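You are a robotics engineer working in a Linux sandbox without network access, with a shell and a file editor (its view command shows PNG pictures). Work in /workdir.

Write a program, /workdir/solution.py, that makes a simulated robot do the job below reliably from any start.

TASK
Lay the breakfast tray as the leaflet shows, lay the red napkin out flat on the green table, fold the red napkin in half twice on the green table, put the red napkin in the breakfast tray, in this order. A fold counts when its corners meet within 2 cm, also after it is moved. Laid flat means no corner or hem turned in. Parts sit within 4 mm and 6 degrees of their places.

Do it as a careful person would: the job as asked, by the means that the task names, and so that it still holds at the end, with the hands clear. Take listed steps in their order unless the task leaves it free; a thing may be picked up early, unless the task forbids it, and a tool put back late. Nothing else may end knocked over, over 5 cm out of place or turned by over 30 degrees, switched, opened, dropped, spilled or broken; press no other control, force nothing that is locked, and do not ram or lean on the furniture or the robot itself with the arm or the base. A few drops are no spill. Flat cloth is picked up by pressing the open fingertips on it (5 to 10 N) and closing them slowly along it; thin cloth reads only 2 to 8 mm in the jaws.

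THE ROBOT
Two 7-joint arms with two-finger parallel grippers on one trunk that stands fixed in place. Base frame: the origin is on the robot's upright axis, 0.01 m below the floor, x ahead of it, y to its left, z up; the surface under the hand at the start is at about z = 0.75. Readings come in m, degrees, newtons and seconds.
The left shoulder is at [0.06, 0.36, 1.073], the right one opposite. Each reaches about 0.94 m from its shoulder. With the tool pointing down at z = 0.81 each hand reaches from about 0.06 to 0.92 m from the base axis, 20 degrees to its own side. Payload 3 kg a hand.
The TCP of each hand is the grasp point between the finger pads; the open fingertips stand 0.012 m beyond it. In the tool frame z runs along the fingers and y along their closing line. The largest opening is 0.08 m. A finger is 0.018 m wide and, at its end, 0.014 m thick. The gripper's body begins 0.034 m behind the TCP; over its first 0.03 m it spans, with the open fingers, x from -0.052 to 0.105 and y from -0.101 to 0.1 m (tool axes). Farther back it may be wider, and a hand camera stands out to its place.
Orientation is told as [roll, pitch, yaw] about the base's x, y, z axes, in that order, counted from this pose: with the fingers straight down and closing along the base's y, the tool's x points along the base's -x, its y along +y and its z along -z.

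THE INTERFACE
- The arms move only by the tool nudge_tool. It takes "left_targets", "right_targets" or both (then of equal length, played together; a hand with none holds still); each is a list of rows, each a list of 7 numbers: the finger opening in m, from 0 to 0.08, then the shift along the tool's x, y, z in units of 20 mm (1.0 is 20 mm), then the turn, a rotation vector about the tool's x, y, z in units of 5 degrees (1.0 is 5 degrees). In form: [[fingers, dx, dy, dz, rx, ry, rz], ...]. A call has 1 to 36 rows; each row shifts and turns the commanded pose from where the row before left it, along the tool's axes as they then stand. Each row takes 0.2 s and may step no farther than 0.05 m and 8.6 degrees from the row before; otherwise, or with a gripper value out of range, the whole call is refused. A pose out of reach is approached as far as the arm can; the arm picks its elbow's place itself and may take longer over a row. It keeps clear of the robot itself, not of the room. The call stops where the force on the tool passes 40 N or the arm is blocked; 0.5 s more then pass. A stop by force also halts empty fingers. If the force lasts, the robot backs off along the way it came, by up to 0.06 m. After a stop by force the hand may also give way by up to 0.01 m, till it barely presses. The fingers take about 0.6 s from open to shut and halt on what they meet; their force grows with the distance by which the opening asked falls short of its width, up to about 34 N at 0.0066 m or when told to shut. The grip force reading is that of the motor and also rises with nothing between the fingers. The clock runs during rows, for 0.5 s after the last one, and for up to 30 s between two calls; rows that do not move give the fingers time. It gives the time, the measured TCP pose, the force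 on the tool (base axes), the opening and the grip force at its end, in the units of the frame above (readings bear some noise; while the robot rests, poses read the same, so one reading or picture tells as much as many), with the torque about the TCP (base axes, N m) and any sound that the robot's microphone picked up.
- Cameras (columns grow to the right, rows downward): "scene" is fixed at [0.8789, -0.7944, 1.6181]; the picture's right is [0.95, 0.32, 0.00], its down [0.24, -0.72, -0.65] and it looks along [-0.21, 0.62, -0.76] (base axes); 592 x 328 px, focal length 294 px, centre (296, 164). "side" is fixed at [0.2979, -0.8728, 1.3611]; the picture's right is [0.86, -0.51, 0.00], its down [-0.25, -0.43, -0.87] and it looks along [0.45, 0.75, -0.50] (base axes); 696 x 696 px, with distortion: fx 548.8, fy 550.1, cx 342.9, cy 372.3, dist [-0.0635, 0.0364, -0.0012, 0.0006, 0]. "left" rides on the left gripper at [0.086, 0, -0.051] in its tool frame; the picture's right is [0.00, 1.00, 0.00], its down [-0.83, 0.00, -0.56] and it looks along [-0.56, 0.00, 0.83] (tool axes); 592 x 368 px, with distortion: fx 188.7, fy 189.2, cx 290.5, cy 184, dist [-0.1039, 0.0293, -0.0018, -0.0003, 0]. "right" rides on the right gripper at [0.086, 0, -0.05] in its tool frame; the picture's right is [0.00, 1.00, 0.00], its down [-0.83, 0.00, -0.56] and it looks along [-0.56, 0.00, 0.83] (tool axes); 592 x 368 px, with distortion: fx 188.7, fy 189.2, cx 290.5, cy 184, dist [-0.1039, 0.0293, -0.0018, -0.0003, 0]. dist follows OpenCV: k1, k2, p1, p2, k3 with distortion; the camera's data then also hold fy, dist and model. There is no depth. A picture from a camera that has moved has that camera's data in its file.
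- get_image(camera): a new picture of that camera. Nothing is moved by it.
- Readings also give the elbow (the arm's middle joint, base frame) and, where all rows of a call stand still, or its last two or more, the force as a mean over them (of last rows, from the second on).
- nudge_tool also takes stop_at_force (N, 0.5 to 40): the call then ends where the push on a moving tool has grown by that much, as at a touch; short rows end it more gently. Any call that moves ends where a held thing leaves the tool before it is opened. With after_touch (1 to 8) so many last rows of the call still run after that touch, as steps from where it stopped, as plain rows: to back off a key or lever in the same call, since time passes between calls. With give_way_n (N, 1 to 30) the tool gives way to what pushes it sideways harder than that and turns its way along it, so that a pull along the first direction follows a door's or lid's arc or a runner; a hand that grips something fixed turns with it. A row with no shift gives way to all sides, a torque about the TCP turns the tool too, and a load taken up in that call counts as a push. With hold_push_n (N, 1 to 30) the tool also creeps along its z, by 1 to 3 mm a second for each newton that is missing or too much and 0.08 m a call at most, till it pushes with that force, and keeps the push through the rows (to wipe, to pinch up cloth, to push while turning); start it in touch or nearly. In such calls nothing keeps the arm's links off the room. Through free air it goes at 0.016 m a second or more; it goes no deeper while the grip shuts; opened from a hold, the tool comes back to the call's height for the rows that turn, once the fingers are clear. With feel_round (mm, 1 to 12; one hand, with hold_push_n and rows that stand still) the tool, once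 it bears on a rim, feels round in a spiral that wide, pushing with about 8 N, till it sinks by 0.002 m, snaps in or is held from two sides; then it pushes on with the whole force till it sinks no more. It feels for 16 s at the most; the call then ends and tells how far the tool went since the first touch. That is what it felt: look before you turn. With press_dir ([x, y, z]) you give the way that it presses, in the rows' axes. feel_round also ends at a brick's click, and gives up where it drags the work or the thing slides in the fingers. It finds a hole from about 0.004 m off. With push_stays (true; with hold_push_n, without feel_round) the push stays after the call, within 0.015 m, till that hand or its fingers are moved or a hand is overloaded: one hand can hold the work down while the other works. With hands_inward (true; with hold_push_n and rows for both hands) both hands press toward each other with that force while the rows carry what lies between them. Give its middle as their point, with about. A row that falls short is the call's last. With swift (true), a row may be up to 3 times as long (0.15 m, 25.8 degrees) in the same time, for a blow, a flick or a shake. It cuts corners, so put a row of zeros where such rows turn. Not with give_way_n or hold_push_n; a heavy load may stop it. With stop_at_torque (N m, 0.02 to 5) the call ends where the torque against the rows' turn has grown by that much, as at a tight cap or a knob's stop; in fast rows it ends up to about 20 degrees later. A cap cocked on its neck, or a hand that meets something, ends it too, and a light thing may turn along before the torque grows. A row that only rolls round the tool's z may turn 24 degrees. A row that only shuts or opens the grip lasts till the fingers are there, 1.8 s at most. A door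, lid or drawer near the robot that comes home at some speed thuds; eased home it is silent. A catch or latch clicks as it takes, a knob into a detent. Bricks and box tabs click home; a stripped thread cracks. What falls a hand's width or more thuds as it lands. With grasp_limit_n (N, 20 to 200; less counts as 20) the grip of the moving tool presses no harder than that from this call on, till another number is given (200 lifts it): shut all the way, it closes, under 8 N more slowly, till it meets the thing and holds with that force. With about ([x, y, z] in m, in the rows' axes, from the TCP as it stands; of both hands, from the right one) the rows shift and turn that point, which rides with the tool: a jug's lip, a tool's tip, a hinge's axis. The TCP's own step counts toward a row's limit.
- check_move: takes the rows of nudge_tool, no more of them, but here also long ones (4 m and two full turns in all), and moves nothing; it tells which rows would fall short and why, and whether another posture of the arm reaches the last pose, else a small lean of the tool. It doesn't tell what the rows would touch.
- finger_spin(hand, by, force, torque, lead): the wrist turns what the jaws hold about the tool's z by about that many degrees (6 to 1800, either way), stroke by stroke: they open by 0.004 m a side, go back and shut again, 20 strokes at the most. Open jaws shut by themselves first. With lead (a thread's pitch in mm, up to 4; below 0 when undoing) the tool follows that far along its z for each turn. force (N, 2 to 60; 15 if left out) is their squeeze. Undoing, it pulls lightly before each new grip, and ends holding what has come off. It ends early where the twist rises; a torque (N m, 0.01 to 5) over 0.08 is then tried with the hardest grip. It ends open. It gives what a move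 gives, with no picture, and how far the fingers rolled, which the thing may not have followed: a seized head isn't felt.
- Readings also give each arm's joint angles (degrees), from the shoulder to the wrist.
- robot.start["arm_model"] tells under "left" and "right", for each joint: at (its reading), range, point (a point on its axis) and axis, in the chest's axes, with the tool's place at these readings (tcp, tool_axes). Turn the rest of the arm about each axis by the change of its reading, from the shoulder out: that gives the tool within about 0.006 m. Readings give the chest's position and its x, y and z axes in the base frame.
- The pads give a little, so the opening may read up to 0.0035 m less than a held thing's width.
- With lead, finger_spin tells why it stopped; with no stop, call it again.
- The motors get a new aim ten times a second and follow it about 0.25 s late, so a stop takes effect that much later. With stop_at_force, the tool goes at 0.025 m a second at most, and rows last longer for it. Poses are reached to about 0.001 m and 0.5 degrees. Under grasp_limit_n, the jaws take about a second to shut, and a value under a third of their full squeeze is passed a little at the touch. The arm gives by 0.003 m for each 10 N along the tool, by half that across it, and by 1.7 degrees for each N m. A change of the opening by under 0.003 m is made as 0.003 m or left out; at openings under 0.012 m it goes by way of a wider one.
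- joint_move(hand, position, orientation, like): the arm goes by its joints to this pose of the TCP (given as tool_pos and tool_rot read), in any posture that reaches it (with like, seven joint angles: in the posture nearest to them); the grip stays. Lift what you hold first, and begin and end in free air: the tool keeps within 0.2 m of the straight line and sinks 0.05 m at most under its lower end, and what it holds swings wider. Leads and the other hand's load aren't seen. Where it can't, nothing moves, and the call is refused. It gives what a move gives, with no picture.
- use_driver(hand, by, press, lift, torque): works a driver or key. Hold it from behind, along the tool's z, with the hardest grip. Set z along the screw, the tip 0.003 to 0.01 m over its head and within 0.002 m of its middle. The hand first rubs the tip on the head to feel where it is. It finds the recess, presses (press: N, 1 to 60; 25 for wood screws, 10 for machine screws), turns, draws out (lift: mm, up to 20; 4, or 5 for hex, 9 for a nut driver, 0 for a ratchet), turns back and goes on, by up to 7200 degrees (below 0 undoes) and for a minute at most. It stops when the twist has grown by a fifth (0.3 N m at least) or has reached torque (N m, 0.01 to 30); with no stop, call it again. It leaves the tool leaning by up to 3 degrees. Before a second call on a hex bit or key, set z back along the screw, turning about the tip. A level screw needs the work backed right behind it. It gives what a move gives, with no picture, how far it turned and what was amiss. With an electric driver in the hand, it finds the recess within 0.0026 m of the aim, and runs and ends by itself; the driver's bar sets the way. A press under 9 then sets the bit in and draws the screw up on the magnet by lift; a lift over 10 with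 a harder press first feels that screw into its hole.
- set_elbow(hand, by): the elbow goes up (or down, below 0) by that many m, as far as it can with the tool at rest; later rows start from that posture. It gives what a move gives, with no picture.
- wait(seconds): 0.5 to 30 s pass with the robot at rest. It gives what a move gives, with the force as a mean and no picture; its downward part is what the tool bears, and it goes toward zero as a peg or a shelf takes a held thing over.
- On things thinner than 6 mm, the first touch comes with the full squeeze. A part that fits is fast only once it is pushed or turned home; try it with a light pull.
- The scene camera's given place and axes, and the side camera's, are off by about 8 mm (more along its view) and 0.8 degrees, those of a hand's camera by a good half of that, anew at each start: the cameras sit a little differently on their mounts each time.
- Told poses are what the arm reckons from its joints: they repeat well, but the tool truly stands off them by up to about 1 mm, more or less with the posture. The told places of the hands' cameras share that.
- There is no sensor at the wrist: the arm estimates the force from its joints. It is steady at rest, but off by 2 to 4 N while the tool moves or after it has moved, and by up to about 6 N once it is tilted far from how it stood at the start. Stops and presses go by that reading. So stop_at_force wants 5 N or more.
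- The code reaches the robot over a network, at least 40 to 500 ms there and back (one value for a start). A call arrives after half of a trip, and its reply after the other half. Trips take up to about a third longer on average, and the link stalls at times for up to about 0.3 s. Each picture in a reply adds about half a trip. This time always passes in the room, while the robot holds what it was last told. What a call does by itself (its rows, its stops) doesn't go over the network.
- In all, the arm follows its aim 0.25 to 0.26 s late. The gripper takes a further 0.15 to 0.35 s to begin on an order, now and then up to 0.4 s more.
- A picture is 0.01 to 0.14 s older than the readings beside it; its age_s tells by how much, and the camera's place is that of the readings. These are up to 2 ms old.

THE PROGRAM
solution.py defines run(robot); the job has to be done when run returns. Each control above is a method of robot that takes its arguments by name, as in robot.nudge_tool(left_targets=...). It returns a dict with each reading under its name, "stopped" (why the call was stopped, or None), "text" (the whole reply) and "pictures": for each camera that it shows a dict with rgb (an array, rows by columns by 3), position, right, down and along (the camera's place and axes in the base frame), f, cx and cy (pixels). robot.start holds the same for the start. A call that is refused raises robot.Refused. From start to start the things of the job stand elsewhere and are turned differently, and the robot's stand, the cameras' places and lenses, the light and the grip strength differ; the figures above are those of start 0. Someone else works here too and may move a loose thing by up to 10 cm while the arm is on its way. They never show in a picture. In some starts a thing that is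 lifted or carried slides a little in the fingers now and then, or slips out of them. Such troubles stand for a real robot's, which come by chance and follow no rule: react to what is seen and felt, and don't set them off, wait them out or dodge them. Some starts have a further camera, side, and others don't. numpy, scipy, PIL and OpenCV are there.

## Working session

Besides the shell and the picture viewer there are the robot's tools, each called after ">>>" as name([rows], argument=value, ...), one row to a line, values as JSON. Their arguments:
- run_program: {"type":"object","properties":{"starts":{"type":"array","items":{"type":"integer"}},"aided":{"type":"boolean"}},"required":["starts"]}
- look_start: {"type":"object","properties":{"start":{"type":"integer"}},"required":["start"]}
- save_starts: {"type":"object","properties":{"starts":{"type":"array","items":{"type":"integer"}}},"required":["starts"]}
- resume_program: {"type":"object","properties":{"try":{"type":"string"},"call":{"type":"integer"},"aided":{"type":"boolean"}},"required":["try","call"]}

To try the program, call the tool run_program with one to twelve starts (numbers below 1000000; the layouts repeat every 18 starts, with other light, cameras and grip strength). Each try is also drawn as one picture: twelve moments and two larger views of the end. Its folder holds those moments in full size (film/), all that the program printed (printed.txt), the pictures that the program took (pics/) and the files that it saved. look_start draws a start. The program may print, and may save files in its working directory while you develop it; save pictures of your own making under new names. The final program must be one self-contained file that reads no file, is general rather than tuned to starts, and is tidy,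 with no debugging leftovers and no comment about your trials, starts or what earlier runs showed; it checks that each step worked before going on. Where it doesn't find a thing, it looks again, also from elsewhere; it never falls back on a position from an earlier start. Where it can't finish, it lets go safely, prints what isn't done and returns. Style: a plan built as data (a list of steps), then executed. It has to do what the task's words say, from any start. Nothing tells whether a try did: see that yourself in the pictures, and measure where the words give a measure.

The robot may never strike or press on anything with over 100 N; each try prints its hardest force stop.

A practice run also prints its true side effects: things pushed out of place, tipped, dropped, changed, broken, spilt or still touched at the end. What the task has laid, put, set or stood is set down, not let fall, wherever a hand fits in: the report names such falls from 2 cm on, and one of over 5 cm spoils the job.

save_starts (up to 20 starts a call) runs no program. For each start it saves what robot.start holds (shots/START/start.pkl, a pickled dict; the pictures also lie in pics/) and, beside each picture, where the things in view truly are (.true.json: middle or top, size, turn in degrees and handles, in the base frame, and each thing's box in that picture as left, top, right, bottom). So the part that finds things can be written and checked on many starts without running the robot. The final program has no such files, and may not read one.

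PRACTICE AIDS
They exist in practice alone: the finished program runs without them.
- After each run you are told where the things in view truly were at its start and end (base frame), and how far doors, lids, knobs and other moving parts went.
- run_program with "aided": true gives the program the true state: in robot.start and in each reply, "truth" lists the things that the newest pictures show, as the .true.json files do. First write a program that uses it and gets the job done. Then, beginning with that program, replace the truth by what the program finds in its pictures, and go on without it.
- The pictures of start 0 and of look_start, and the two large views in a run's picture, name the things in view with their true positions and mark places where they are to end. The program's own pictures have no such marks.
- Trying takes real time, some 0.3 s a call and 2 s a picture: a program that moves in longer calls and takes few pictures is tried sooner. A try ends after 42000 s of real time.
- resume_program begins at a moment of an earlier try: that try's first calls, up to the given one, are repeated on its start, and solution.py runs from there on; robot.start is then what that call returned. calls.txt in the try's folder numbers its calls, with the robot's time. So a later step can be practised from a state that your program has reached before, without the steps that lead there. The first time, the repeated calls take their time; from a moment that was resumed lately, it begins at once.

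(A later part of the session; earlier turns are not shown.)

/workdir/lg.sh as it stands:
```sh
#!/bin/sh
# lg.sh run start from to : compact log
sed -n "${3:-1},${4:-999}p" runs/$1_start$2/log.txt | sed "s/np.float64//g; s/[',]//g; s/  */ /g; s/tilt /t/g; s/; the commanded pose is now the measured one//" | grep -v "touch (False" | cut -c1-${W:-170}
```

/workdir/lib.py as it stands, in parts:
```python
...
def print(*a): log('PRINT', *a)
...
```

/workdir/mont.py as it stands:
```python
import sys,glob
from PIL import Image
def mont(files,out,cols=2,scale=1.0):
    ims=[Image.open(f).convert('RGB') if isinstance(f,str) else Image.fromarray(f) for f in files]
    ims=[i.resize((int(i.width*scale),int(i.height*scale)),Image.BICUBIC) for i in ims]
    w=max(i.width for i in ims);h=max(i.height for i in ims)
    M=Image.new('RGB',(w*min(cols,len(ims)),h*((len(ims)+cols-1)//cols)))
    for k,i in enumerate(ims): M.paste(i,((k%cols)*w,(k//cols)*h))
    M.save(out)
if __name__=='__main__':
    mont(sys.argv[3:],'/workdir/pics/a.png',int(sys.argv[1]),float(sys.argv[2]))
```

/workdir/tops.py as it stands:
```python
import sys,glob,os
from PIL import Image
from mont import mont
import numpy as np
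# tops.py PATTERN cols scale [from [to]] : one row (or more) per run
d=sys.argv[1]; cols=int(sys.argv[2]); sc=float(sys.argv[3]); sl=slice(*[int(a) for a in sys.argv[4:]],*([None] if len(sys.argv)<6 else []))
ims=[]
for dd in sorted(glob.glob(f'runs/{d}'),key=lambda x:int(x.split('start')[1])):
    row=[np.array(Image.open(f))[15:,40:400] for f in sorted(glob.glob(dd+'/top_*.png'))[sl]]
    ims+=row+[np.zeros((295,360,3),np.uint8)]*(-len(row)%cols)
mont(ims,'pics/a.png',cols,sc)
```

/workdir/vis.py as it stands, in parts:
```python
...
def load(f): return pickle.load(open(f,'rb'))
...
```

>>> run_program(starts=[4,10,14,16], aided=true)

```text
start 4: the program ran to its end; ended at 1080 s after 587 calls; force stops 0; side effects: none; picture: runs/032_start4/film.png
truly, at the start (base frame, m): blue juice glass middle [0.539, 0.211, 0.773], turned -38.0 degrees; white egg cup middle [0.732, 0.215, 0.758], turned -127.0 degrees; small honey jar middle [0.532, 0.292, 0.755], turned -101.0 degrees; salt shaker middle [0.619, 0.324, 0.764], turned -69.0 degrees; white egg middle [0.762, 0.307, 0.752], turned -45.0 degrees; red napkin middle [0.632, -0.028, 0.754], its own corners [[0.583, 0.066, 0.733], [0.535, -0.026, 0.741], [0.603, -0.159, 0.733], [0.708, 0.007, 0.733]], 28% lying open; green table top [0.744, -0.025, 0.732], turned -96.0 degrees; breakfast tray top [0.527, -0.329, 0.738], turned -96.0 degrees; egg rest middle [0.538, 0.409, 0.739], turned -96.0 degrees; breakfast tray middle [0.561, -0.333, 0.741], turned -96.0 degrees; breakfast tray leaflet middle [0.937, -0.257, 0.865], turned -94.0 degrees
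truly, at the end (base frame, m): blue juice glass middle [0.69, -0.266, 0.779], turned -38.0 degrees; white egg cup middle [0.684, -0.325, 0.764], turned 127.0 degrees; small honey jar middle [0.678, -0.381, 0.761], turned -56.0 degrees; salt shaker middle [0.671, -0.434, 0.77], turned -24.0 degrees; white egg middle [0.683, -0.325, 0.803], turned 144.0 degrees; red napkin middle [0.616, 0.074, 0.734], its own corners [[0.787, -0.125, 0.733], [0.812, 0.235, 0.739], [0.465, 0.275, 0.733], [0.426, -0.086, 0.743]], 96% lying open; green table top [0.744, -0.025, 0.732], turned -96.0 degrees; breakfast tray top [0.527, -0.329, 0.738], turned -96.0 degrees; egg rest middle [0.538, 0.409, 0.739], turned -96.0 degrees

start 10: the program ran to its end; ended at 1113 s after 541 calls; force stops 1, the hardest at 40 N; side effects: none; picture: runs/032_start10/film.png
truly, at the start (base frame, m): blue juice glass middle [0.653, 0.185, 0.779], turned -46.0 degrees; white egg cup middle [0.465, 0.211, 0.764], turned 55.0 degrees; small honey jar middle [0.385, 0.039, 0.761], turned -172.0 degrees; salt shaker middle [0.368, 0.197, 0.77], turned -148.0 degrees; white egg middle [0.635, 0.03, 0.758], turned 80.0 degrees; red napkin middle [0.472, -0.13, 0.76], its own corners [[0.403, -0.066, 0.739], [0.387, -0.183, 0.742], [0.461, -0.231, 0.75], [0.555, -0.049, 0.739]], 27% lying open; green table top [0.563, -0.142, 0.738], turned -91.0 degrees; breakfast tray top [0.371, -0.462, 0.744], turned -91.0 degrees; breakfast tray leaflet middle [0.754, -0.312, 0.871], turned -90.0 degrees; egg rest middle [0.323, 0.274, 0.745], turned -91.0 degrees; breakfast tray middle [0.405, -0.463, 0.747], turned -91.0 degrees
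truly, at the end (base frame, m): blue juice glass middle [0.528, -0.386, 0.785], turned -47.0 degrees; white egg cup middle [0.524, -0.446, 0.77], turned -50.0 degrees; small honey jar middle [0.525, -0.502, 0.767], turned -128.0 degrees; salt shaker middle [0.522, -0.554, 0.776], turned -103.0 degrees; white egg middle [0.524, -0.446, 0.809], turned -151.0 degrees; red napkin middle [0.621, 0.253, 0.758], its own corners [[0.548, 0.23, 0.739], [0.568, 0.273, 0.773], [0.592, 0.245, 0.742], [0.657, 0.259, 0.74]], 20% lying open; green table top [0.563, -0.142, 0.738], turned -91.0 degrees; breakfast tray top [0.371, -0.462, 0.744], turned -91.0 degrees; egg rest middle [0.317, 0.273, 0.745], turned -94.0 degrees; breakfast tray middle [0.405, -0.463, 0.747], turned -91.0 degrees
y", line 1777, in _sheet2
    for p in self.edge[::3]: im[cell(p)[::-1]] = (255, 255, 0)
                             ~~^^^^^^^^^^^^^^^
IndexError: index 544 is out of bounds for axis 1 with size 544

start 14: the program ran to its end; ended at 1379 s after 694 calls; force stops 1, the hardest at 40 N; side effects: none; picture: runs/032_start14/film.png
truly, at the start (base frame, m): blue juice glass middle [0.846, 0.376, 0.775], turned 19.0 degrees; white egg cup middle [0.713, 0.344, 0.76], turned 113.0 degrees; small honey jar middle [0.514, 0.157, 0.757], turned 167.0 degrees; salt shaker middle [0.605, 0.303, 0.766], turned -51.0 degrees; white egg middle [0.73, 0.142, 0.754], turned -180.0 degrees; red napkin middle [0.695, -0.086, 0.755], its own corners [[0.651, 0.014, 0.735], [0.606, -0.091, 0.739], [0.661, -0.127, 0.772], [0.796, -0.088, 0.735]], 29% lying open; green table top [0.777, -0.071, 0.734], turned -88.0 degrees; breakfast tray top [0.603, -0.402, 0.74], turned -88.0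 degrees; egg rest middle [0.514, 0.331, 0.741], turned -88.0 degrees; breakfast tray middle [0.637, -0.401, 0.743], turned -88.0 degrees
truly, at the end (base frame, m): blue juice glass middle [0.755, -0.318, 0.781], turned 19.0 degrees; white egg cup middle [0.758, -0.377, 0.766], turned 8.0 degrees; small honey jar middle [0.759, -0.433, 0.763], turned -148.0 degrees; salt shaker middle [0.76, -0.486, 0.772], turned -6.0 degrees; white egg middle [0.758, -0.377, 0.805], turned 152.0 degrees; red napkin middle [0.884, 0.0, 0.748], its own corners [[0.836, 0.173, 0.735], [0.876, 0.179, 0.735], [0.884, -0.194, 0.735], [0.866, -0.139, 0.739]], 26% lying open; green table top [0.777, -0.071, 0.734], turned -88.0 degrees; breakfast tray top [0.603, -0.402, 0.74], turned -88.0 degrees; egg rest middle [0.514, 0.331, 0.741], turned -88.0 degrees

start 16: the program ran to its end; ended at 1222 s after 553 calls; force stops 0; side effects: none; picture: runs/032_start16/film.png
truly, at the start (base frame, m): blue juice glass middle [0.547, -0.073, 0.784], turned -153.0 degrees; white egg cup middle [0.672, 0.115, 0.769], turned 38.0 degrees; small honey jar middle [0.32, 0.161, 0.766], turned -108.0 degrees; salt shaker middle [0.397, -0.092, 0.775], turned 39.0 degrees; white egg middle [0.46, 0.041, 0.763], turned 99.0 degrees; red napkin middle [0.55, -0.278, 0.763], its own corners [[0.537, -0.172, 0.743], [0.448, -0.267, 0.751], [0.504, -0.334, 0.772], [0.629, -0.262, 0.743]], 26% lying open; green table top [0.607, -0.263, 0.743], turned -95.0 degrees; breakfast tray top [0.396, -0.571, 0.749], turned -95.0 degrees; breakfast tray middle [0.43, -0.574, 0.752], turned -95.0 degrees; breakfast tray leaflet middle [0.79, -0.514, 0.875], turned -89.0 degrees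; egg rest middle [0.393, 0.167, 0.75], turned -95.0 degrees
truly, at the end (base frame, m): blue juice glass middle [0.557, -0.505, 0.79], turned -153.0 degrees; white egg cup middle [0.552, -0.564, 0.775], turned -67.0 degrees; small honey jar middle [0.547, -0.62, 0.772], turned -63.0 degrees; salt shaker middle [0.543, -0.673, 0.781], turned 84.0 degrees; white egg middle [0.552, -0.564, 0.813], turned -155.0 degrees; red napkin middle [0.521, 0.024, 0.747], its own corners [[0.503, 0.274, 0.756], [0.665, 0.006, 0.746], [0.465, -0.193, 0.744], [0.671, 0.007, 0.743]], 46% lying open; green table top [0.607, -0.263, 0.743], turned -95.0 degrees; breakfast tray top [0.396, -0.571, 0.749], turned -95.0 degrees; egg rest middle [0.391, 0.167, 0.75], turned -92.0 degrees; breakfast tray middle [0.43, -0.574, 0.752], turned -95.0 degrees
y", line 1777, in _sheet2
    for p in self.edge[::3]: im[cell(p)[::-1]] = (255, 255, 0)
                             ~~^^^^^^^^^^^^^^^
IndexError: index 544 is out of bounds for axis 1 with size 544
```

```bash
cd /workdir && for s in 4 10 14 16; do echo == $s; grep -c . runs/032_start$s/log.txt; ls runs/032_start$s/top_* | wc -l; done; python3 tops.py '032_start4' 5 0.9; W=230 ./lg.sh 032 4 | sed -n '/sheet/,$p' | grep -v "is_possible True" | head -80
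```

```text
== 4
365
17
== 10
197
20
== 14
373
37
== 16
316
23
[216 396s] sheet 0.276 [ 87 226 211 304] 64 ([[-171 77 1] [-208 -20 9] [-126 -145 1] [-40 32 1]] 0.28 72)
[217 396s] is_possible False
[218 396s] is_possible False
[219 396s] is_possible False
[220 396s] is_possible False
[221 396s] is_possible False
[222 396s] is_possible False
[223 396s] is_possible False
[224 396s] is_possible False
[225 396s] is_possible False
[226 396s] is_possible False
[227 396s] is_possible False
[228 396s] is_possible False
[229 396s] is_possible False
[230 396s] is_possible False
[231 396s] is_possible False
[232 396s] is_possible False
[233 396s] is_possible False
[234 396s] take > [([-5 9] -143 (-1.0)) ([-183 -3] -5 (1.0))]
[236 410s] ! nudge_tool [left hand out of reach approached as far as the arm can: row 9 (row 9: the arm would meet the other arm; short by 0.03 m and 0.0 degrees) right hand out of reach approached as far as the arm can: row 9 (ro
[236 410s] SETBACK in take stopped in row 9 (left hand): the arm was blocked (arm near the other arm)
[236 410s] PRINT lay the napkin out flat: stopped in row 9 (left hand): the arm was blocked (arm near the other arm)
[241 417s] sheet 0.277 [250 85 286 208] 62 ([[-171 77 1] [-208 -20 9] [-126 -145 1] [-40 32 1]] 0.28 72)
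[242 417s] is_possible False
[243 417s] is_possible False
[244 417s] is_possible False
[245 417s] is_possible False
[246 417s] is_possible False
[247 417s] is_possible False
[248 417s] is_possible False
[249 417s] is_possible False
[250 417s] is_possible False
[251 417s] is_possible False
[252 417s] take > [([-9 6] -129 (-1.0)) ([-197 28] -12 (-1.0))]
[254 428s] ! nudge_tool [left hand out of reach approached as far as the arm can: row 8 (row 8: the arm would meet the other arm; short by 0.034 m and 0.0 degrees) right hand out of reach approached as far as the arm can: row 8 (r
[254 428s] SETBACK in take the arm fell short
[254 428s] PRINT lay the napkin out flat: the arm fell short
[259 434s] sheet 0.276 [248 89 281 205] 60 ([[-171 77 1] [-208 -20 9] [-126 -145 1] [-40 32 1]] 0.28 72)
[260 434s] is_possible False
[261 434s] is_possible False
[262 434s] is_possible False
[263 434s] is_possible False
[264 434s] is_possible False
[265 434s] is_possible False
[266 434s] is_possible False
[267 434s] is_possible False
[268 434s] is_possible False
[269 434s] is_possible False
[270 434s] is_possible False
[271 434s] is_possible False
[272 434s] is_possible False
[273 434s] is_possible False
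[274 434s] is_possible False
[275 434s] is_possible False
[276 434s] is_possible False
[277 434s] is_possible False
[278 434s] is_possible False
[279 434s] is_possible False
[280 434s] is_possible False
[281 434s] is_possible False
[281 434s] take > [([-120 -106] 5 (1.0))]
[286 459s] take ([(l [-443 523 341] 79.8 [-0.0 1.0 -1.0]) (r [-124 -86 30] 2.4 [0.0 1.0 0.0])] [[126 114 1] [26 106 10] [-24 17 7] [144 -27 1]])
[291 475s] lay ([-260 275] 114 [[-392 -6 1] [-189 44 1] [-29 15 13] [-300 -66 34]])
[297 485s] sheet 0.364 [ 48 424 242 278] 37 ([[-55 -60 2] [-193 85 1] [-222 227 3] [-41 37 32]] 0.36 34)
[298 485s] take > [([-217 248] -13 (-1.0)) ([-82 -33] -6 (1.0))]
[303 501s] take ([(l [-219 228 32] 2.4 [-2.0 -0.0 -2.0]) (r [-83 -14 30] 1.8 [0.0 1.0 0.0])] [[-12 175 1] [45 9 1] [10 -135 53] [-71 112 28]])
[308 519s] stretch 0.209
[312 530s] lay ([-305 104] 174 [[8 245 26] [-212 -20 6] [12 -206 50] [-152 -21 21]])
[318 541s] sheet 0.427 [ 42 490 62 486] 107 ([[-327 -149 11] [-104 113 6] [-301 364 12] [-201 71 18]] 0.41 25)
[319 541s] take > [([-137 96] -35 (-1.0)) ([-315 -89] -19 (1.0))]
[324 557s] SETBACK in take the napkin is not between the fingers
[324 557s] PRINT lay the napkin out flat: the napkin is not between the fingers
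[331 569s] sheet 0.426 [ 30 474 102 443] 103 ([[-339 -115 31] [-99 111 5] [-262 360 16] [-193 67 17]] 0.41 31)
[332 569s] take > [([-282 312] -12 (-1.0)) ([-335 -60] -20 (-1.0))]
[337 585s] SETBACK in take the napkin is not between the fingers
[337 585s] PRINT lay the napkin out flat: the napkin is not between the fingers
[344 597s] sheet 0.439 [ 33 472 117 429] 97 ([[-361 -140 22] [-104 88 11] [-260 333 12] [-198 46 17]] 0.42 26)
[345 597s] take > [([-283 283] -15 (-1.0)) ([-141 102] 28 (1.0))]
[350 612s] SETBACK in take the napkin is not between the fingers
[350 612s] PRINT lay the napkin out flat: the napkin is not between the fingers
```

View /workdir/pics/a.png

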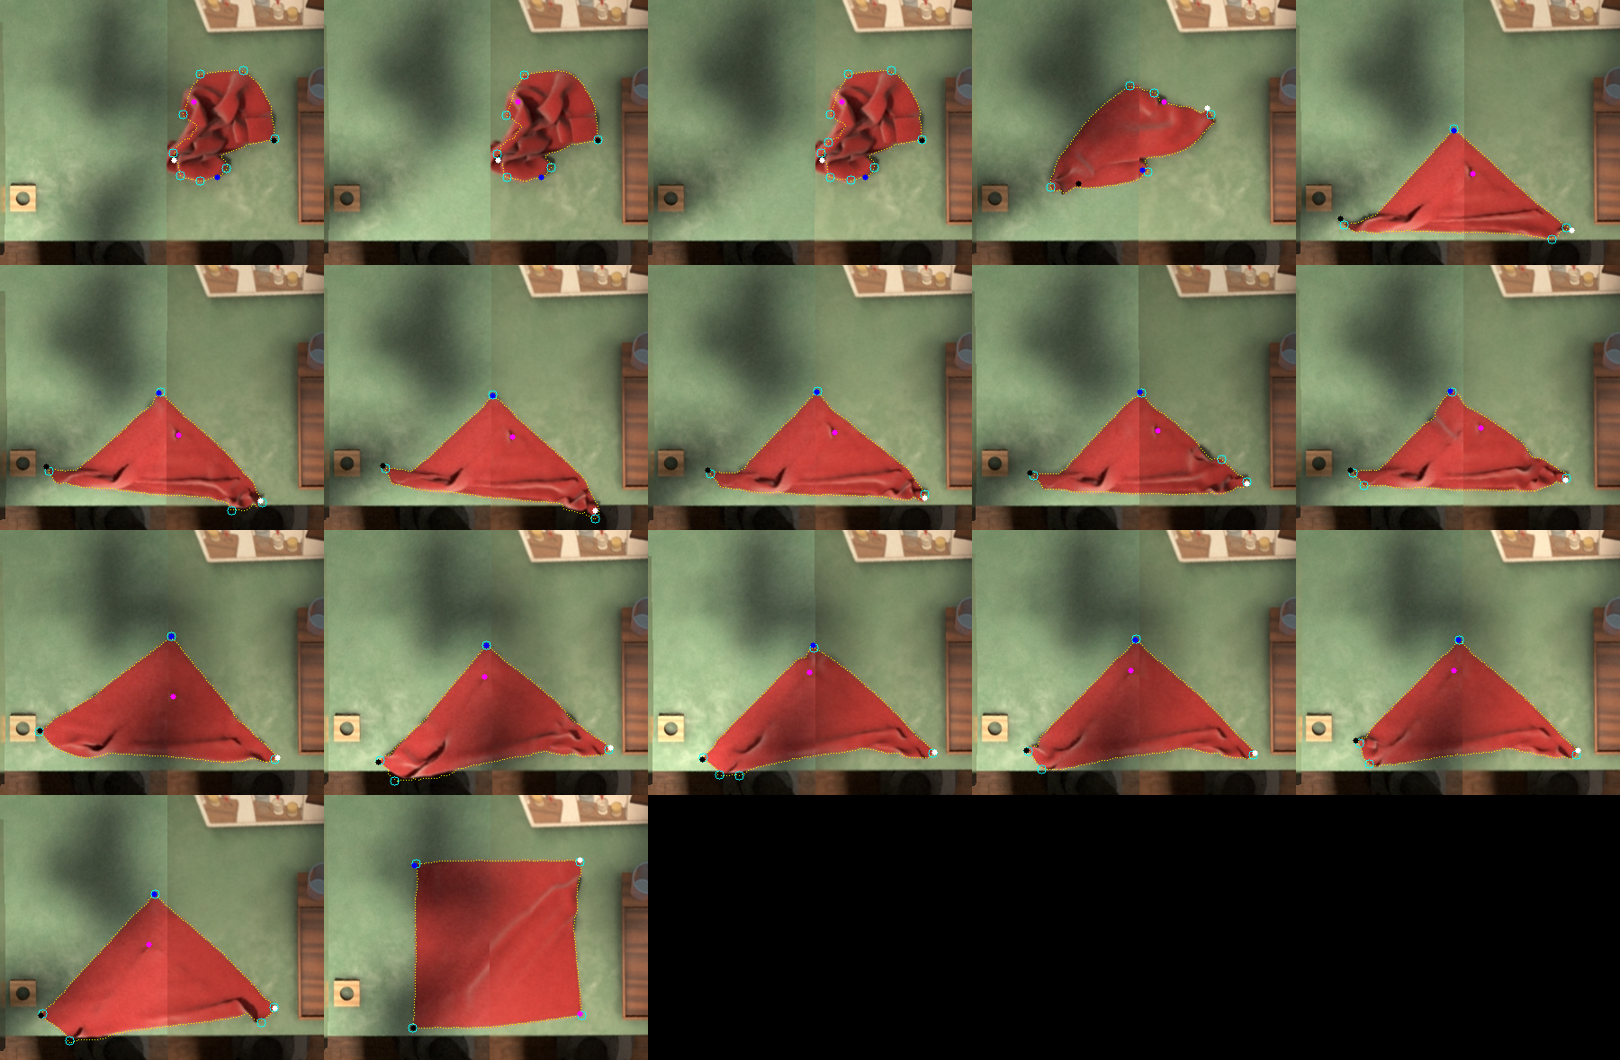

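```bash
cd /workdir && cat > nl.sh <<'E'
#!/bin/sh
# nl.sh run start [from [to]] : compact napkin log
W=${W:-150} ./lg.sh $1 $2 | sed -n '/sheet/,$p' | grep -v "is_possible\|SETBACK" | sed 's/PRINT lay the napkin out flat:/XX/; s/take (\[(l \[[^]]*\] \([0-9.]*\) \[[^]]*\]) (r \[[^]]*\] \([0-9.]*\) \[[^]]*\])\]/got \1 \2/' | sed -n "${3:-1},${4:-999}p"
E
chmod +x nl.sh; W=200 ./nl.sh 032 4 27 | cut -c1-130; python3 tops.py '032_start1[06]' 8 0.6
```

```text
[356 621s] sheet 0.428 [ 45 456 108 428] 97 ([[-332 -150 22] [-96 89 6] [-271 330 13] [-187 49 17]] 0.41 31)
[357 621s] take > [([-138 77] -73 (-1.0)) ([-297 -119] -60 (1.0))]
[362 639s] XX the napkin is not between the fingers
[369 651s] sheet 0.417 [ 43 483 77 449] 96 ([[-300 -148 13] [-97 90 7] [-276 334 14] [-183 50 17]] 0.41 33)
[370 651s] take > [([-139 101] 5 (1.0)) ([-263 -81] -30 (1.0))]
[375 667s] XX the napkin is not between the fingers
[382 679s] sheet 0.405 [ 54 481 80 458] 95 ([[-293 -136 15] [-94 120 10] [-271 342 14] [-177 52 15]] 0.4 29)
[383 679s] take > [([-293 282] -5 (-1.0)) ([-292 -102] 8 (1.0))]
[388 695s] got 1.8 1.8 [[18 188 13] [-206 -20 9] [1 -209 35] [-117 42 16]])
[392 710s] stretch 0.211
[396 724s] lay ([-314 104] 174 [[14 224 1] [-264 22 8] [-31 -258 13] [-134 40 15]])
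[402 734s] sheet 0.585 [ 92 467 367 376] 18 ([[-320 -153 1] [-51 82 9] [-261 376 10] [-184 79 16]] 0.56 25)
[407 734s] take > [([-273 330] -51 (-1.0)) ([-311 -109] -18 (1.0))]
[412 751s] got 1.8 1.8 [[-4 234 27] [-249 -6 8] [18 -247 23] [-117 17 15]])
[416 762s] stretch 0.222
[420 774s] lay ([-305 104] 174 [[-15 254 29] [-236 -12 8] [14 -270 19] [-167 -21 1]])
[426 785s] sheet 0.551 [ 52 495 369 346] 16 ([[-298 -173 1] [-71 103 8] [-330 342 1] [-141 106 1]] 0.51 25)
[428 785s] take > [([-314 303] 32 (-1.0)) ([-110 113] 58 (1.0))]
[432 801s] ! nudge_tool [the left forearm leant on something up to 43 N hardest press of base trunk or arm so far: 43 N stopped in
[433 802s] ! nudge_tool [hardest press of base trunk or arm so far: 43 N stopped in row 2 (left hand): the arm was blocked (arm ne
[433 802s] got 1.8 2.4 [[-341 -187 1] [0 -171 2] [28 174 3] [-16 -132 2]])
[434 803s] ! nudge_tool [hardest press of base trunk or arm so far: 43 N stopped in row 1 (left hand): the arm was blocked (arm ne
[434 803s] XX stopped in row 1 (left hand): the arm was blocked (arm near the other arm)
[435 804s] ! wait [hardest press of base trunk or arm so far: 43 N]
[436 805s] ! nudge_tool [hardest press of base trunk or arm so far: 43 N]
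[437 812s] ! nudge_tool [hardest press of base trunk or arm so far: 43 N]
[438 814s] ! nudge_tool [hardest press of base trunk or arm so far: 43 N]
[439 820s] ! nudge_tool [hardest press of base trunk or arm so far: 43 N]
[441 820s] sheet 0.548 [ 47 495 372 357] 19 ([[-308 -173 1] [-70 97 5] [-324 342 3] [-130 104 2]] 0.52 19)
[444 820s] take > [([-301 304] 41 (-1.0)) ([-110 103] 19 (1.0))]
[445 826s] ! nudge_tool [hardest press of base trunk or arm so far: 43 N]
[446 830s] ! nudge_tool [hardest press of base trunk or arm so far: 43 N]
[447 832s] ! nudge_tool [hardest press of base trunk or arm so far: 43 N]
[448 835s] ! nudge_tool [the left forearm leant on something up to 45 N hardest press of base trunk or arm so far: 44 N stopped in
[449 836s] ! nudge_tool [hardest press of base trunk or arm so far: 44 N stopped in row 2 (left hand): the arm was blocked (arm ne
[449 836s] XX the napkin is not between the fingers
[450 838s] ! wait [hardest press of base trunk or arm so far: 44 N]
[451 839s] ! nudge_tool [hardest press of base trunk or arm so far: 44 N]
[452 846s] ! nudge_tool [hardest press of base trunk or arm so far: 44 N]
[453 848s] ! nudge_tool [hardest press of base trunk or arm so far: 44 N]
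[454 853s] ! nudge_tool [hardest press of base trunk or arm so far: 44 N]
[456 853s] sheet 0.549 [ 53 483 379 354] 18 ([[-310 -166 1] [-58 100 6] [-305 343 8] [-126 111 1]] 0.51 19)
[461 853s] take > [([-292 301] 36 (-1.0)) ([-300 -124] -24 (1.0))]
[462 860s] ! nudge_tool [hardest press of base trunk or arm so far: 44 N]
[463 863s] ! nudge_tool [hardest press of base trunk or arm so far: 44 N]
[464 865s] ! nudge_tool [hardest press of base trunk or arm so far: 44 N]
[465 870s] ! nudge_tool [hardest press of base trunk or arm so far: 44 N]
[466 871s] ! nudge_tool [hardest press of base trunk or arm so far: 44 N]
[466 871s] XX the napkin is not between the fingers
[467 872s] ! wait [hardest press of base trunk or arm so far: 44 N]
[468 873s] ! nudge_tool [hardest press of base trunk or arm so far: 44 N]
[469 876s] ! nudge_tool [hardest press of base trunk or arm so far: 44 N]
[470 878s] ! nudge_tool [hardest press of base trunk or arm so far: 44 N]
[471 883s] ! nudge_tool [hardest press of base trunk or arm so far: 44 N]
[473 883s] sheet 0.537 [ 53 480 378 322] 17 ([[-305 -164 14] [-58 102 6] [-283 330 12] [-127 113 1]] 0.51 24)
[480 883s] take > [([-316 273] 0 (-1.0)) ([-305 -119] -9 (1.0))]
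[481 889s] ! nudge_tool [hardest press of base trunk or arm so far: 44 N]
[482 892s] ! nudge_tool [hardest press of base trunk or arm so far: 44 N]
[483 895s] ! nudge_tool [hardest press of base trunk or arm so far: 44 N]
[484 899s] ! nudge_tool [hardest press of base trunk or arm so far: 44 N]
[485 900s] ! nudge_tool [hardest press of base trunk or arm so far: 44 N]
[485 900s] got 1.4 1.8 [[15 202 6] [-252 -15 6] [0 -259 15] [-184 -28 1]])
[486 905s] ! nudge_tool [hardest press of base trunk or arm so far: 44 N]
[487 907s] ! nudge_tool [hardest press of base trunk or arm so far: 44 N]
[488 912s] ! nudge_tool [hardest press of base trunk or arm so far: 44 N]
[489 913s] ! nudge_tool [hardest press of base trunk or arm so far: 44 N]
[489 913s] stretch 0.203
[490 918s] ! nudge_tool [hardest press of base trunk or arm so far: 44 N]
[491 920s] ! nudge_tool [hardest press of base trunk or arm so far: 44 N]
[492 922s] ! wait [hardest press of base trunk or arm so far: 44 N]
[493 928s] ! nudge_tool [hardest press of base trunk or arm so far: 44 N]
[493 928s] lay ([-305 104] 174 [[-1 236 4] [-281 -6 6] [-17 -268 1] [-169 -25 1]])
[494 929s] ! nudge_tool [hardest press of base trunk or arm so far: 44 N]
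[495 933s] ! nudge_tool [hardest press of base trunk or arm so far: 44 N]
[496 934s] ! nudge_tool [hardest press of base trunk or arm so far: 44 N]
[497 938s] ! nudge_tool [hardest press of base trunk or arm so far: 44 N]
[499 938s] sheet 0.672 [ 97 468 396 369] 28 ([[-288 -148 1] [-34 121 6] [-304 373 1] [-147 133 1]] 0.63 28)
[500 938s] take > [([-71 103] -51 (-1.0)) ([-275 -112] -47 (1.0))]
[501 944s] ! nudge_tool [hardest press of base trunk or arm so far: 44 N]
[502 948s] ! nudge_tool [hardest press of base trunk or arm so far: 44 N]
[503 950s] ! nudge_tool [hardest press of base trunk or arm so far: 44 N]
[504 955s] ! nudge_tool [hardest press of base trunk or arm so far: 44 N]
[505 956s] ! nudge_tool [hardest press of base trunk or arm so far: 44 N]
[505 956s] got 2.1 2.1 [[16 -135 1] [6 148 1] [-352 185 4] [-74 117 5]])
[506 960s] ! nudge_tool [hardest press of base trunk or arm so far: 44 N]
[507 963s] ! nudge_tool [hardest press of base trunk or arm so far: 44 N]
[508 965s] ! nudge_tool [hardest press of base trunk or arm so far: 44 N]
[509 966s] ! nudge_tool [hardest press of base trunk or arm so far: 44 N]
[509 966s] stretch 0.128
[510 970s] ! nudge_tool [hardest press of base trunk or arm so far: 44 N]
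[511 973s] ! nudge_tool [hardest press of base trunk or arm so far: 44 N]
[512 975s] ! wait [hardest press of base trunk or arm so far: 44 N]
[513 980s] ! nudge_tool [hardest press of base trunk or arm so far: 44 N]
[513 980s] lay ([19 77] -6 [[16 -138 1] [-1 151 5] [-352 188 2] [-320 -182 11]])
[514 982s] ! nudge_tool [hardest press of base trunk or arm so far: 44 N]
[515 986s] ! nudge_tool [hardest press of base trunk or arm so far: 44 N]
[516 987s] ! nudge_tool [hardest press of base trunk or arm so far: 44 N]
[517 991s] ! nudge_tool [hardest press of base trunk or arm so far: 44 N]
[519 991s] sheet 1.014 [371 372 347 359] 10 ([[41 -105 1] [30 262 6] [-333 265 1] [-300 -106 11]] 0.94 19)
[520 991s] take > [([-5 245] -92 (-1.0)) ([-292 249] 81 (-1.0))]
[521 994s] ! nudge_tool [hardest press of base trunk or arm so far: 44 N]
[522 998s] ! nudge_tool [hardest press of base trunk or arm so far: 44 N]
[523 1000s] ! nudge_tool [hardest press of base trunk or arm so far: 44 N]
[524 1005s] ! nudge_tool [the left forearm leant on something up to 46 N hardest press of base trunk or arm so far: 45 N stopped i
[525 1006s] ! nudge_tool [the left forearm leant on something up to 8 N hardest press of base trunk or arm so far: 45 N]
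[525 1006s] XX the napkin is not between the fingers
[526 1008s] ! wait [hardest press of base trunk or arm so far: 45 N]
[527 1009s] ! nudge_tool [hardest press of base trunk or arm so far: 45 N]
[528 1012s] ! nudge_tool [hardest press of base trunk or arm so far: 45 N]
[529 1014s] ! nudge_tool [right hand out of reach approached as far as the arm can: row 4 (row 4: the arm would meet the other arm
[530 1016s] ! nudge_tool [right hand out of reach approached as far as the arm can: row 1 (row 1: the arm would meet the other arm
[530 1016s] XX the arm fell short
[531 1017s] ! wait [hardest press of base trunk or arm so far: 45 N]
[532 1018s] ! nudge_tool [right hand out of reach approached as far as the arm can: row 1 (row 1: the arm would meet the other arm
[533 1019s] ! nudge_tool [right hand out of reach approached as far as the arm can: row 1 (row 1: the arm would meet the other arm
[533 1019s] XX the arm fell short
[534 1021s] ! wait [hardest press of base trunk or arm so far: 45 N]
[535 1022s] ! nudge_tool [right hand out of reach approached as far as the arm can: row 1 (row 1: the arm would meet the other arm
[536 1022s] ! nudge_tool [right hand out of reach approached as far as the arm can: row 1 (row 1: the arm would meet the other arm
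[536 1022s] XX the arm fell short
[537 1024s] ! wait [hardest press of base trunk or arm so far: 45 N]
[538 1025s] ! nudge_tool [right hand out of reach approached as far as the arm can: row 1 (row 1: the arm would meet the other arm
[539 1026s] ! nudge_tool [right hand out of reach approached as far as the arm can: row 1 (row 1: the arm would meet the other arm
[539 1026s] XX the arm fell short
[540 1028s] ! wait [hardest press of base trunk or arm so far: 45 N]
[541 1028s] ! nudge_tool [right hand out of reach approached as far as the arm can: row 1 (row 1: the arm would meet the other arm
[542 1029s] ! nudge_tool [right hand out of reach approached as far as the arm can: row 1 (row 1: the arm would meet the other arm
[542 1029s] XX the arm fell short
[543 1031s] ! wait [hardest press of base trunk or arm so far: 45 N]
[544 1032s] ! nudge_tool [right hand out of reach approached as far as the arm can: row 1 (row 1: the arm would meet the other arm
[545 1033s] ! nudge_tool [right hand out of reach approached as far as the arm can: row 1 (row 1: the arm would meet the other arm
[545 1033s] XX the arm fell short
[546 1034s] ! wait [hardest press of base trunk or arm so far: 45 N]
[547 1035s] ! nudge_tool [right hand out of reach approached as far as the arm can: row 1 (row 1: the arm would meet the other arm
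[548 1036s] ! nudge_tool [right hand out of reach approached as far as the arm can: row 1 (row 1: the arm would meet the other arm
[548 1036s] XX the arm fell short
[549 1038s] ! wait [hardest press of base trunk or arm so far: 45 N]
[550 1039s] ! nudge_tool [right hand out of reach approached as far as the arm can: row 1 (row 1: the arm would meet the other arm
[551 1039s] ! nudge_tool [right hand out of reach approached as far as the arm can: row 1 (row 1: the arm would meet the other arm
[551 1039s] XX the arm fell short
[552 1041s] ! wait [hardest press of base trunk or arm so far: 45 N]
[553 1042s] ! nudge_tool [right hand out of reach approached as far as the arm can: row 1 (row 1: the arm would meet the other arm
[554 1043s] ! nudge_tool [right hand out of reach approached as far as the arm can: row 1 (row 1: the arm would meet the other arm
[554 1043s] XX the arm fell short
[555 1044s] ! wait [hardest press of base trunk or arm so far: 45 N]
[556 1045s] ! nudge_tool [right hand out of reach approached as far as the arm can: row 1 (row 1: the arm would meet the other arm
[557 1046s] ! nudge_tool [right hand out of reach approached as far as the arm can: row 1 (row 1: the arm would meet the other arm
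[557 1046s] XX the arm fell short
[558 1048s] ! wait [hardest press of base trunk or arm so far: 45 N]
[559 1049s] ! nudge_tool [right hand out of reach approached as far as the arm can: row 1 (row 1: the arm would meet the other arm
[560 1050s] ! nudge_tool [right hand out of reach approached as far as the arm can: row 1 (row 1: the arm would meet the other arm
[560 1050s] XX the arm fell short
[561 1051s] ! wait [hardest press of base trunk or arm so far: 45 N]
[562 1052s] ! nudge_tool [right hand out of reach approached as far as the arm can: row 1 (row 1: the arm would meet the other arm
[563 1053s] ! nudge_tool [right hand out of reach approached as far as the arm can: row 1 (row 1: the arm would meet the other arm
[563 1053s] XX the arm fell short
[564 1055s] ! wait [hardest press of base trunk or arm so far: 45 N]
[565 1056s] ! nudge_tool [right hand out of reach approached as far as the arm can: row 1 (row 1: the arm would meet the other arm
[566 1056s] ! nudge_tool [right hand out of reach approached as far as the arm can: row 1 (row 1: the arm would meet the other arm
[566 1056s] XX the arm fell short
[567 1058s] ! wait [hardest press of base trunk or arm so far: 45 N]
[568 1059s] ! nudge_tool [right hand out of reach approached as far as the arm can: row 1 (row 1: the arm would meet the other arm
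[569 1060s] ! nudge_tool [right hand out of reach approached as far as the arm can: row 1 (row 1: the arm would meet the other arm
[569 1060s] XX the arm fell short
[570 1062s] ! wait [hardest press of base trunk or arm so far: 45 N]
[571 1062s] ! nudge_tool [right hand out of reach approached as far as the arm can: row 1 (row 1: the arm would meet the other arm
[572 1063s] ! nudge_tool [right hand out of reach approached as far as the arm can: row 1 (row 1: the arm would meet the other arm
[572 1063s] XX the arm fell short
[573 1065s] ! wait [hardest press of base trunk or arm so far: 45 N]
[574 1066s] ! nudge_tool [right hand out of reach approached as far as the arm can: row 1 (row 1: the arm would meet the other arm
[575 1067s] ! nudge_tool [right hand out of reach approached as far as the arm can: row 1 (row 1: the arm would meet the other arm
[575 1067s] XX the arm fell short
[576 1068s] ! wait [hardest press of base trunk or arm so far: 45 N]
[577 1069s] ! nudge_tool [right hand out of reach approached as far as the arm can: row 1 (row 1: the arm would meet the other arm
[578 1070s] ! nudge_tool [right hand out of reach approached as far as the arm can: row 1 (row 1: the arm would meet the other arm
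[578 1070s] XX the arm fell short
[579 1072s] ! wait [hardest press of base trunk or arm so far: 45 N]
[580 1073s] ! nudge_tool [right hand out of reach approached as far as the arm can: row 1 (row 1: the arm would meet the other arm
[581 1074s] ! nudge_tool [right hand out of reach approached as far as the arm can: row 1 (row 1: the arm would meet the other arm
[581 1074s] XX the arm fell short
[582 1075s] ! wait [hardest press of base trunk or arm so far: 45 N]
[583 1076s] ! nudge_tool [right hand out of reach approached as far as the arm can: row 1 (row 1: the arm would meet the other arm
[584 1077s] ! nudge_tool [right hand out of reach approached as far as the arm can: row 1 (row 1: the arm would meet the other arm
[584 1077s] XX the arm fell short
[585 1078s] ! wait [hardest press of base trunk or arm so far: 45 N]
[586 1079s] ! nudge_tool [right hand out of reach approached as far as the arm can: row 1 (row 1: the arm would meet the other arm
[587 1080s] ! nudge_tool [right hand out of reach approached as far as the arm can: row 1 (row 1: the arm would meet the other arm
[587 1080s] PRINT not done: lay the napkin out flat
[587 1080s] PRINT not done: fold the napkin in half
[587 1080s] PRINT not done: fold the napkin in half again
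[587 1080s] PRINT not done: put the napkin in the tray
[587 1080s] END real 1733
```

View /workdir/pics/a.png

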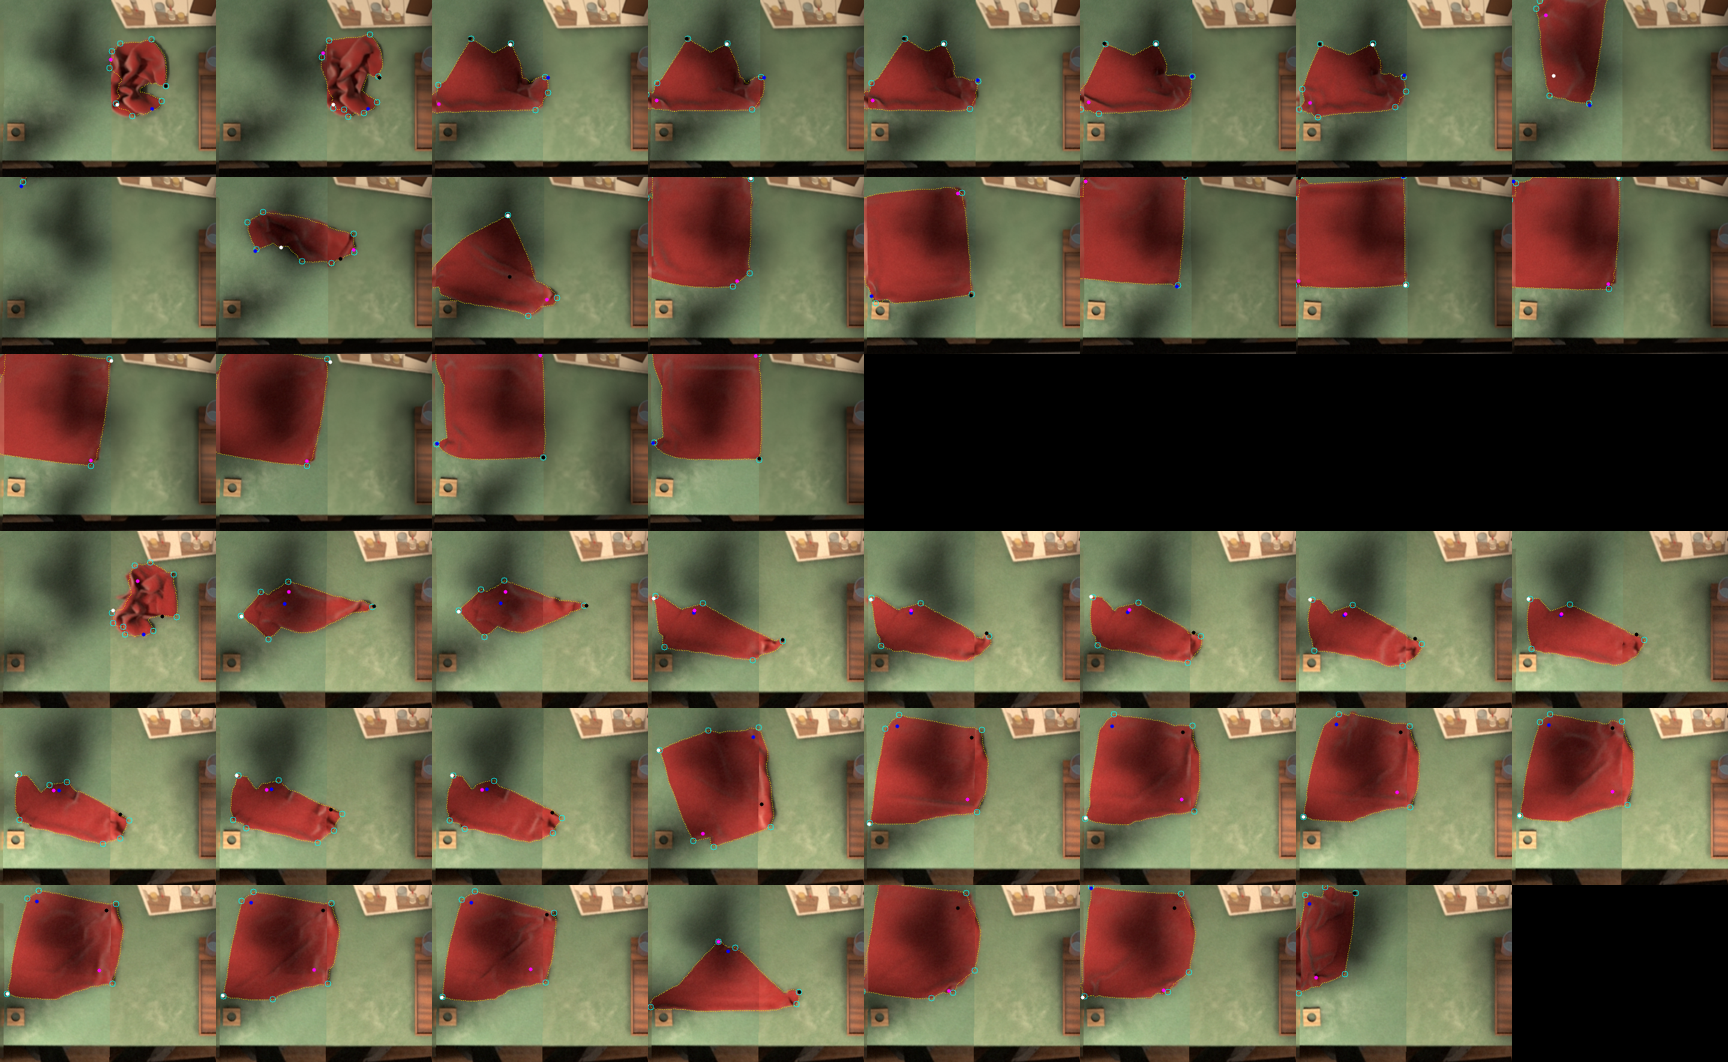

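```bash
cd /workdir && cat > nl.sh <<'E'
#!/bin/sh
# nl.sh run start [from [to]] : compact napkin log (at most 60 lines unless told)
W=400 ./lg.sh $1 $2 | sed -n '/sheet/,$p' | grep -v "is_possible\|SETBACK\| ! " | sed 's/PRINT lay the napkin out flat:/XX/; s/take (\[(l \[[^]]*\] \([0-9.]*\) \[[^]]*\]) (r \[[^]]*\] \([0-9.]*\) \[[^]]*\])\]/got \1 \2/' | sed -n "${3:-1},${4:-60}p" | cut -c1-${W:-130}
E
for s in 4 10 14 16; do echo == $s; grep "leant\|force on\|blocked" runs/032_start$s/log.txt | head -4 | cut -c1-330; done; sed -n '431,433p' runs/032_start4/calls.txt | cut -c1-300; python3 - <<'E'
import pickle
s=pickle.load(open('/workdir/shots/0/start.pkl','rb'))
print(s['arm_model']['left'])
E
python3 -c "import mujoco" ; nproc; free -g | head -2; which gcc g++ cc clang
```

```text
== 4
[236 410s] SETBACK in take stopped in row 9 (left hand): the arm was blocked (arm near the other arm); the commanded pose is now the measured one
[236 410s] PRINT lay the napkin out flat: stopped in row 9 (left hand): the arm was blocked (arm near the other arm); the commanded pose is now the measured one
[432 801s]   ! nudge_tool ['the left forearm leant on something, up to 43 N', 'hardest press of base, trunk or arm so far: 43 N', 'stopped in row 15 (right hand): the arm was blocked (forearm on the other arm); the commanded pose is now the measured one']
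[433 802s]   ! nudge_tool ['hardest press of base, trunk or arm so far: 43 N', 'stopped in row 2 (left hand): the arm was blocked (arm near the other arm); the commanded pose is now the measured one']
== 10
[315 566s]   ! nudge_tool ['stopped in row 25 (right hand): the force on the tool passed its limit at 40 N (the readings are from after the stop); the commanded pose is now the measured one']
[475 964s]   ! nudge_tool ['the right forearm leant on something, up to 20 N']
[476 965s]   ! nudge_tool ['the left forearm leant on something, up to 23 N']
[477 966s]   ! nudge_tool ['the left forearm leant on something, up to 25 N', 'stopped in row 2 (left hand): the arm was blocked (forearm on the other arm); the commanded pose is now the measured one']
== 14
[513 1051s]   ! nudge_tool ['the left forearm leant on something, up to 25 N']
[514 1052s]   ! nudge_tool ['the right wrist leant on something, up to 24 N']
[515 1054s]   ! wait ['the right wrist leant on something, up to 24 N']
[516 1055s]   ! nudge_tool ['the left forearm leant on something, up to 24 N']
== 16
[433 919s]   ! nudge_tool ['the left forearm leant on something, up to 44 N', 'hardest press of base, trunk or arm so far: 43 N', 'stopped in row 14 (left hand): the arm was blocked (forearm on the other arm); the commanded pose is now the measured one']
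[434 920s]   ! nudge_tool ['the left forearm leant on something, up to 4 N', 'hardest press of base, trunk or arm so far: 43 N']
[522 1130s]   ! nudge_tool ['the left forearm leant on something, up to 42 N', 'hardest press of base, trunk or arm so far: 43 N', 'stopped in row 17 (left hand): the arm was blocked (forearm on the other arm); the commanded pose is now the measured one']
[523 1132s]   ! nudge_tool ['the left forearm leant on something, up to 9 N', 'hardest press of base, trunk or arm so far: 43 N', 'stopped in row 2 (left hand): the arm was blocked (arm near the other arm); the commanded pose is now the measured one']
431 797.3 s nudge_tool
432 800.8 s nudge_tool
433 801.8 s nudge_tool
{'at': [5.17, 4.04, 4.05, 125.4, -0.41, 50.7, 9.5], 'range': [[-164.0, 164.0], [-99.0, 99.0], [-164.0, 164.0], [6.0, 174.0], [-164.0, 164.0], [-33.0, 179.0], [-209.0, 119.0]], 'point': [[0.06, 0.36, 0.0], [0.06, 0.36, 0.0], [0.0822, 0.358, 0.3152], [0.1634, 0.3448, 0.3094], [0.5078, 0.288, 0.1292], [0.5078, 0.288, 0.1292], [0.5943, 0.2736, 0.022]], 'axis': [[0.0, 0.0, -1.0], [0.0901, 0.9959, 0.0], [-0.0702, 0.0064, -0.9975], [0.1601, 0.9871, -0.005], [-0.7619, 0.1268, 0.6351], [0.1646, 0.9864, 0.0006], [0.0021, -0.0009, 1.0]], 'slides': [False, False, False, False, False, False, False], 'tcp': [0.5941, 0.2737, -0.078], 'tool_axes': [[-1.0, -0.0004, 0.0021], [-0.0004, 1.0, 0.0009], [-0.0021, 0.0009, -1.0]]}
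2
               total        used        free      shared  buff/cache   available
Mem:               3           0           3           0           0           3which: no gcc in (/usr/local/sbin:/usr/local/bin:/usr/sbin:/usr/bin:/sbin:/bin)
which: no g++ in (/usr/local/sbin:/usr/local/bin:/usr/sbin:/usr/bin:/sbin:/bin)
which: no cc in (/usr/local/sbin:/usr/local/bin:/usr/sbin:/usr/bin:/sbin:/bin)
which: no clang in (/usr/local/sbin:/usr/local/bin:/usr/sbin:/usr/bin:/sbin:/bin)
```

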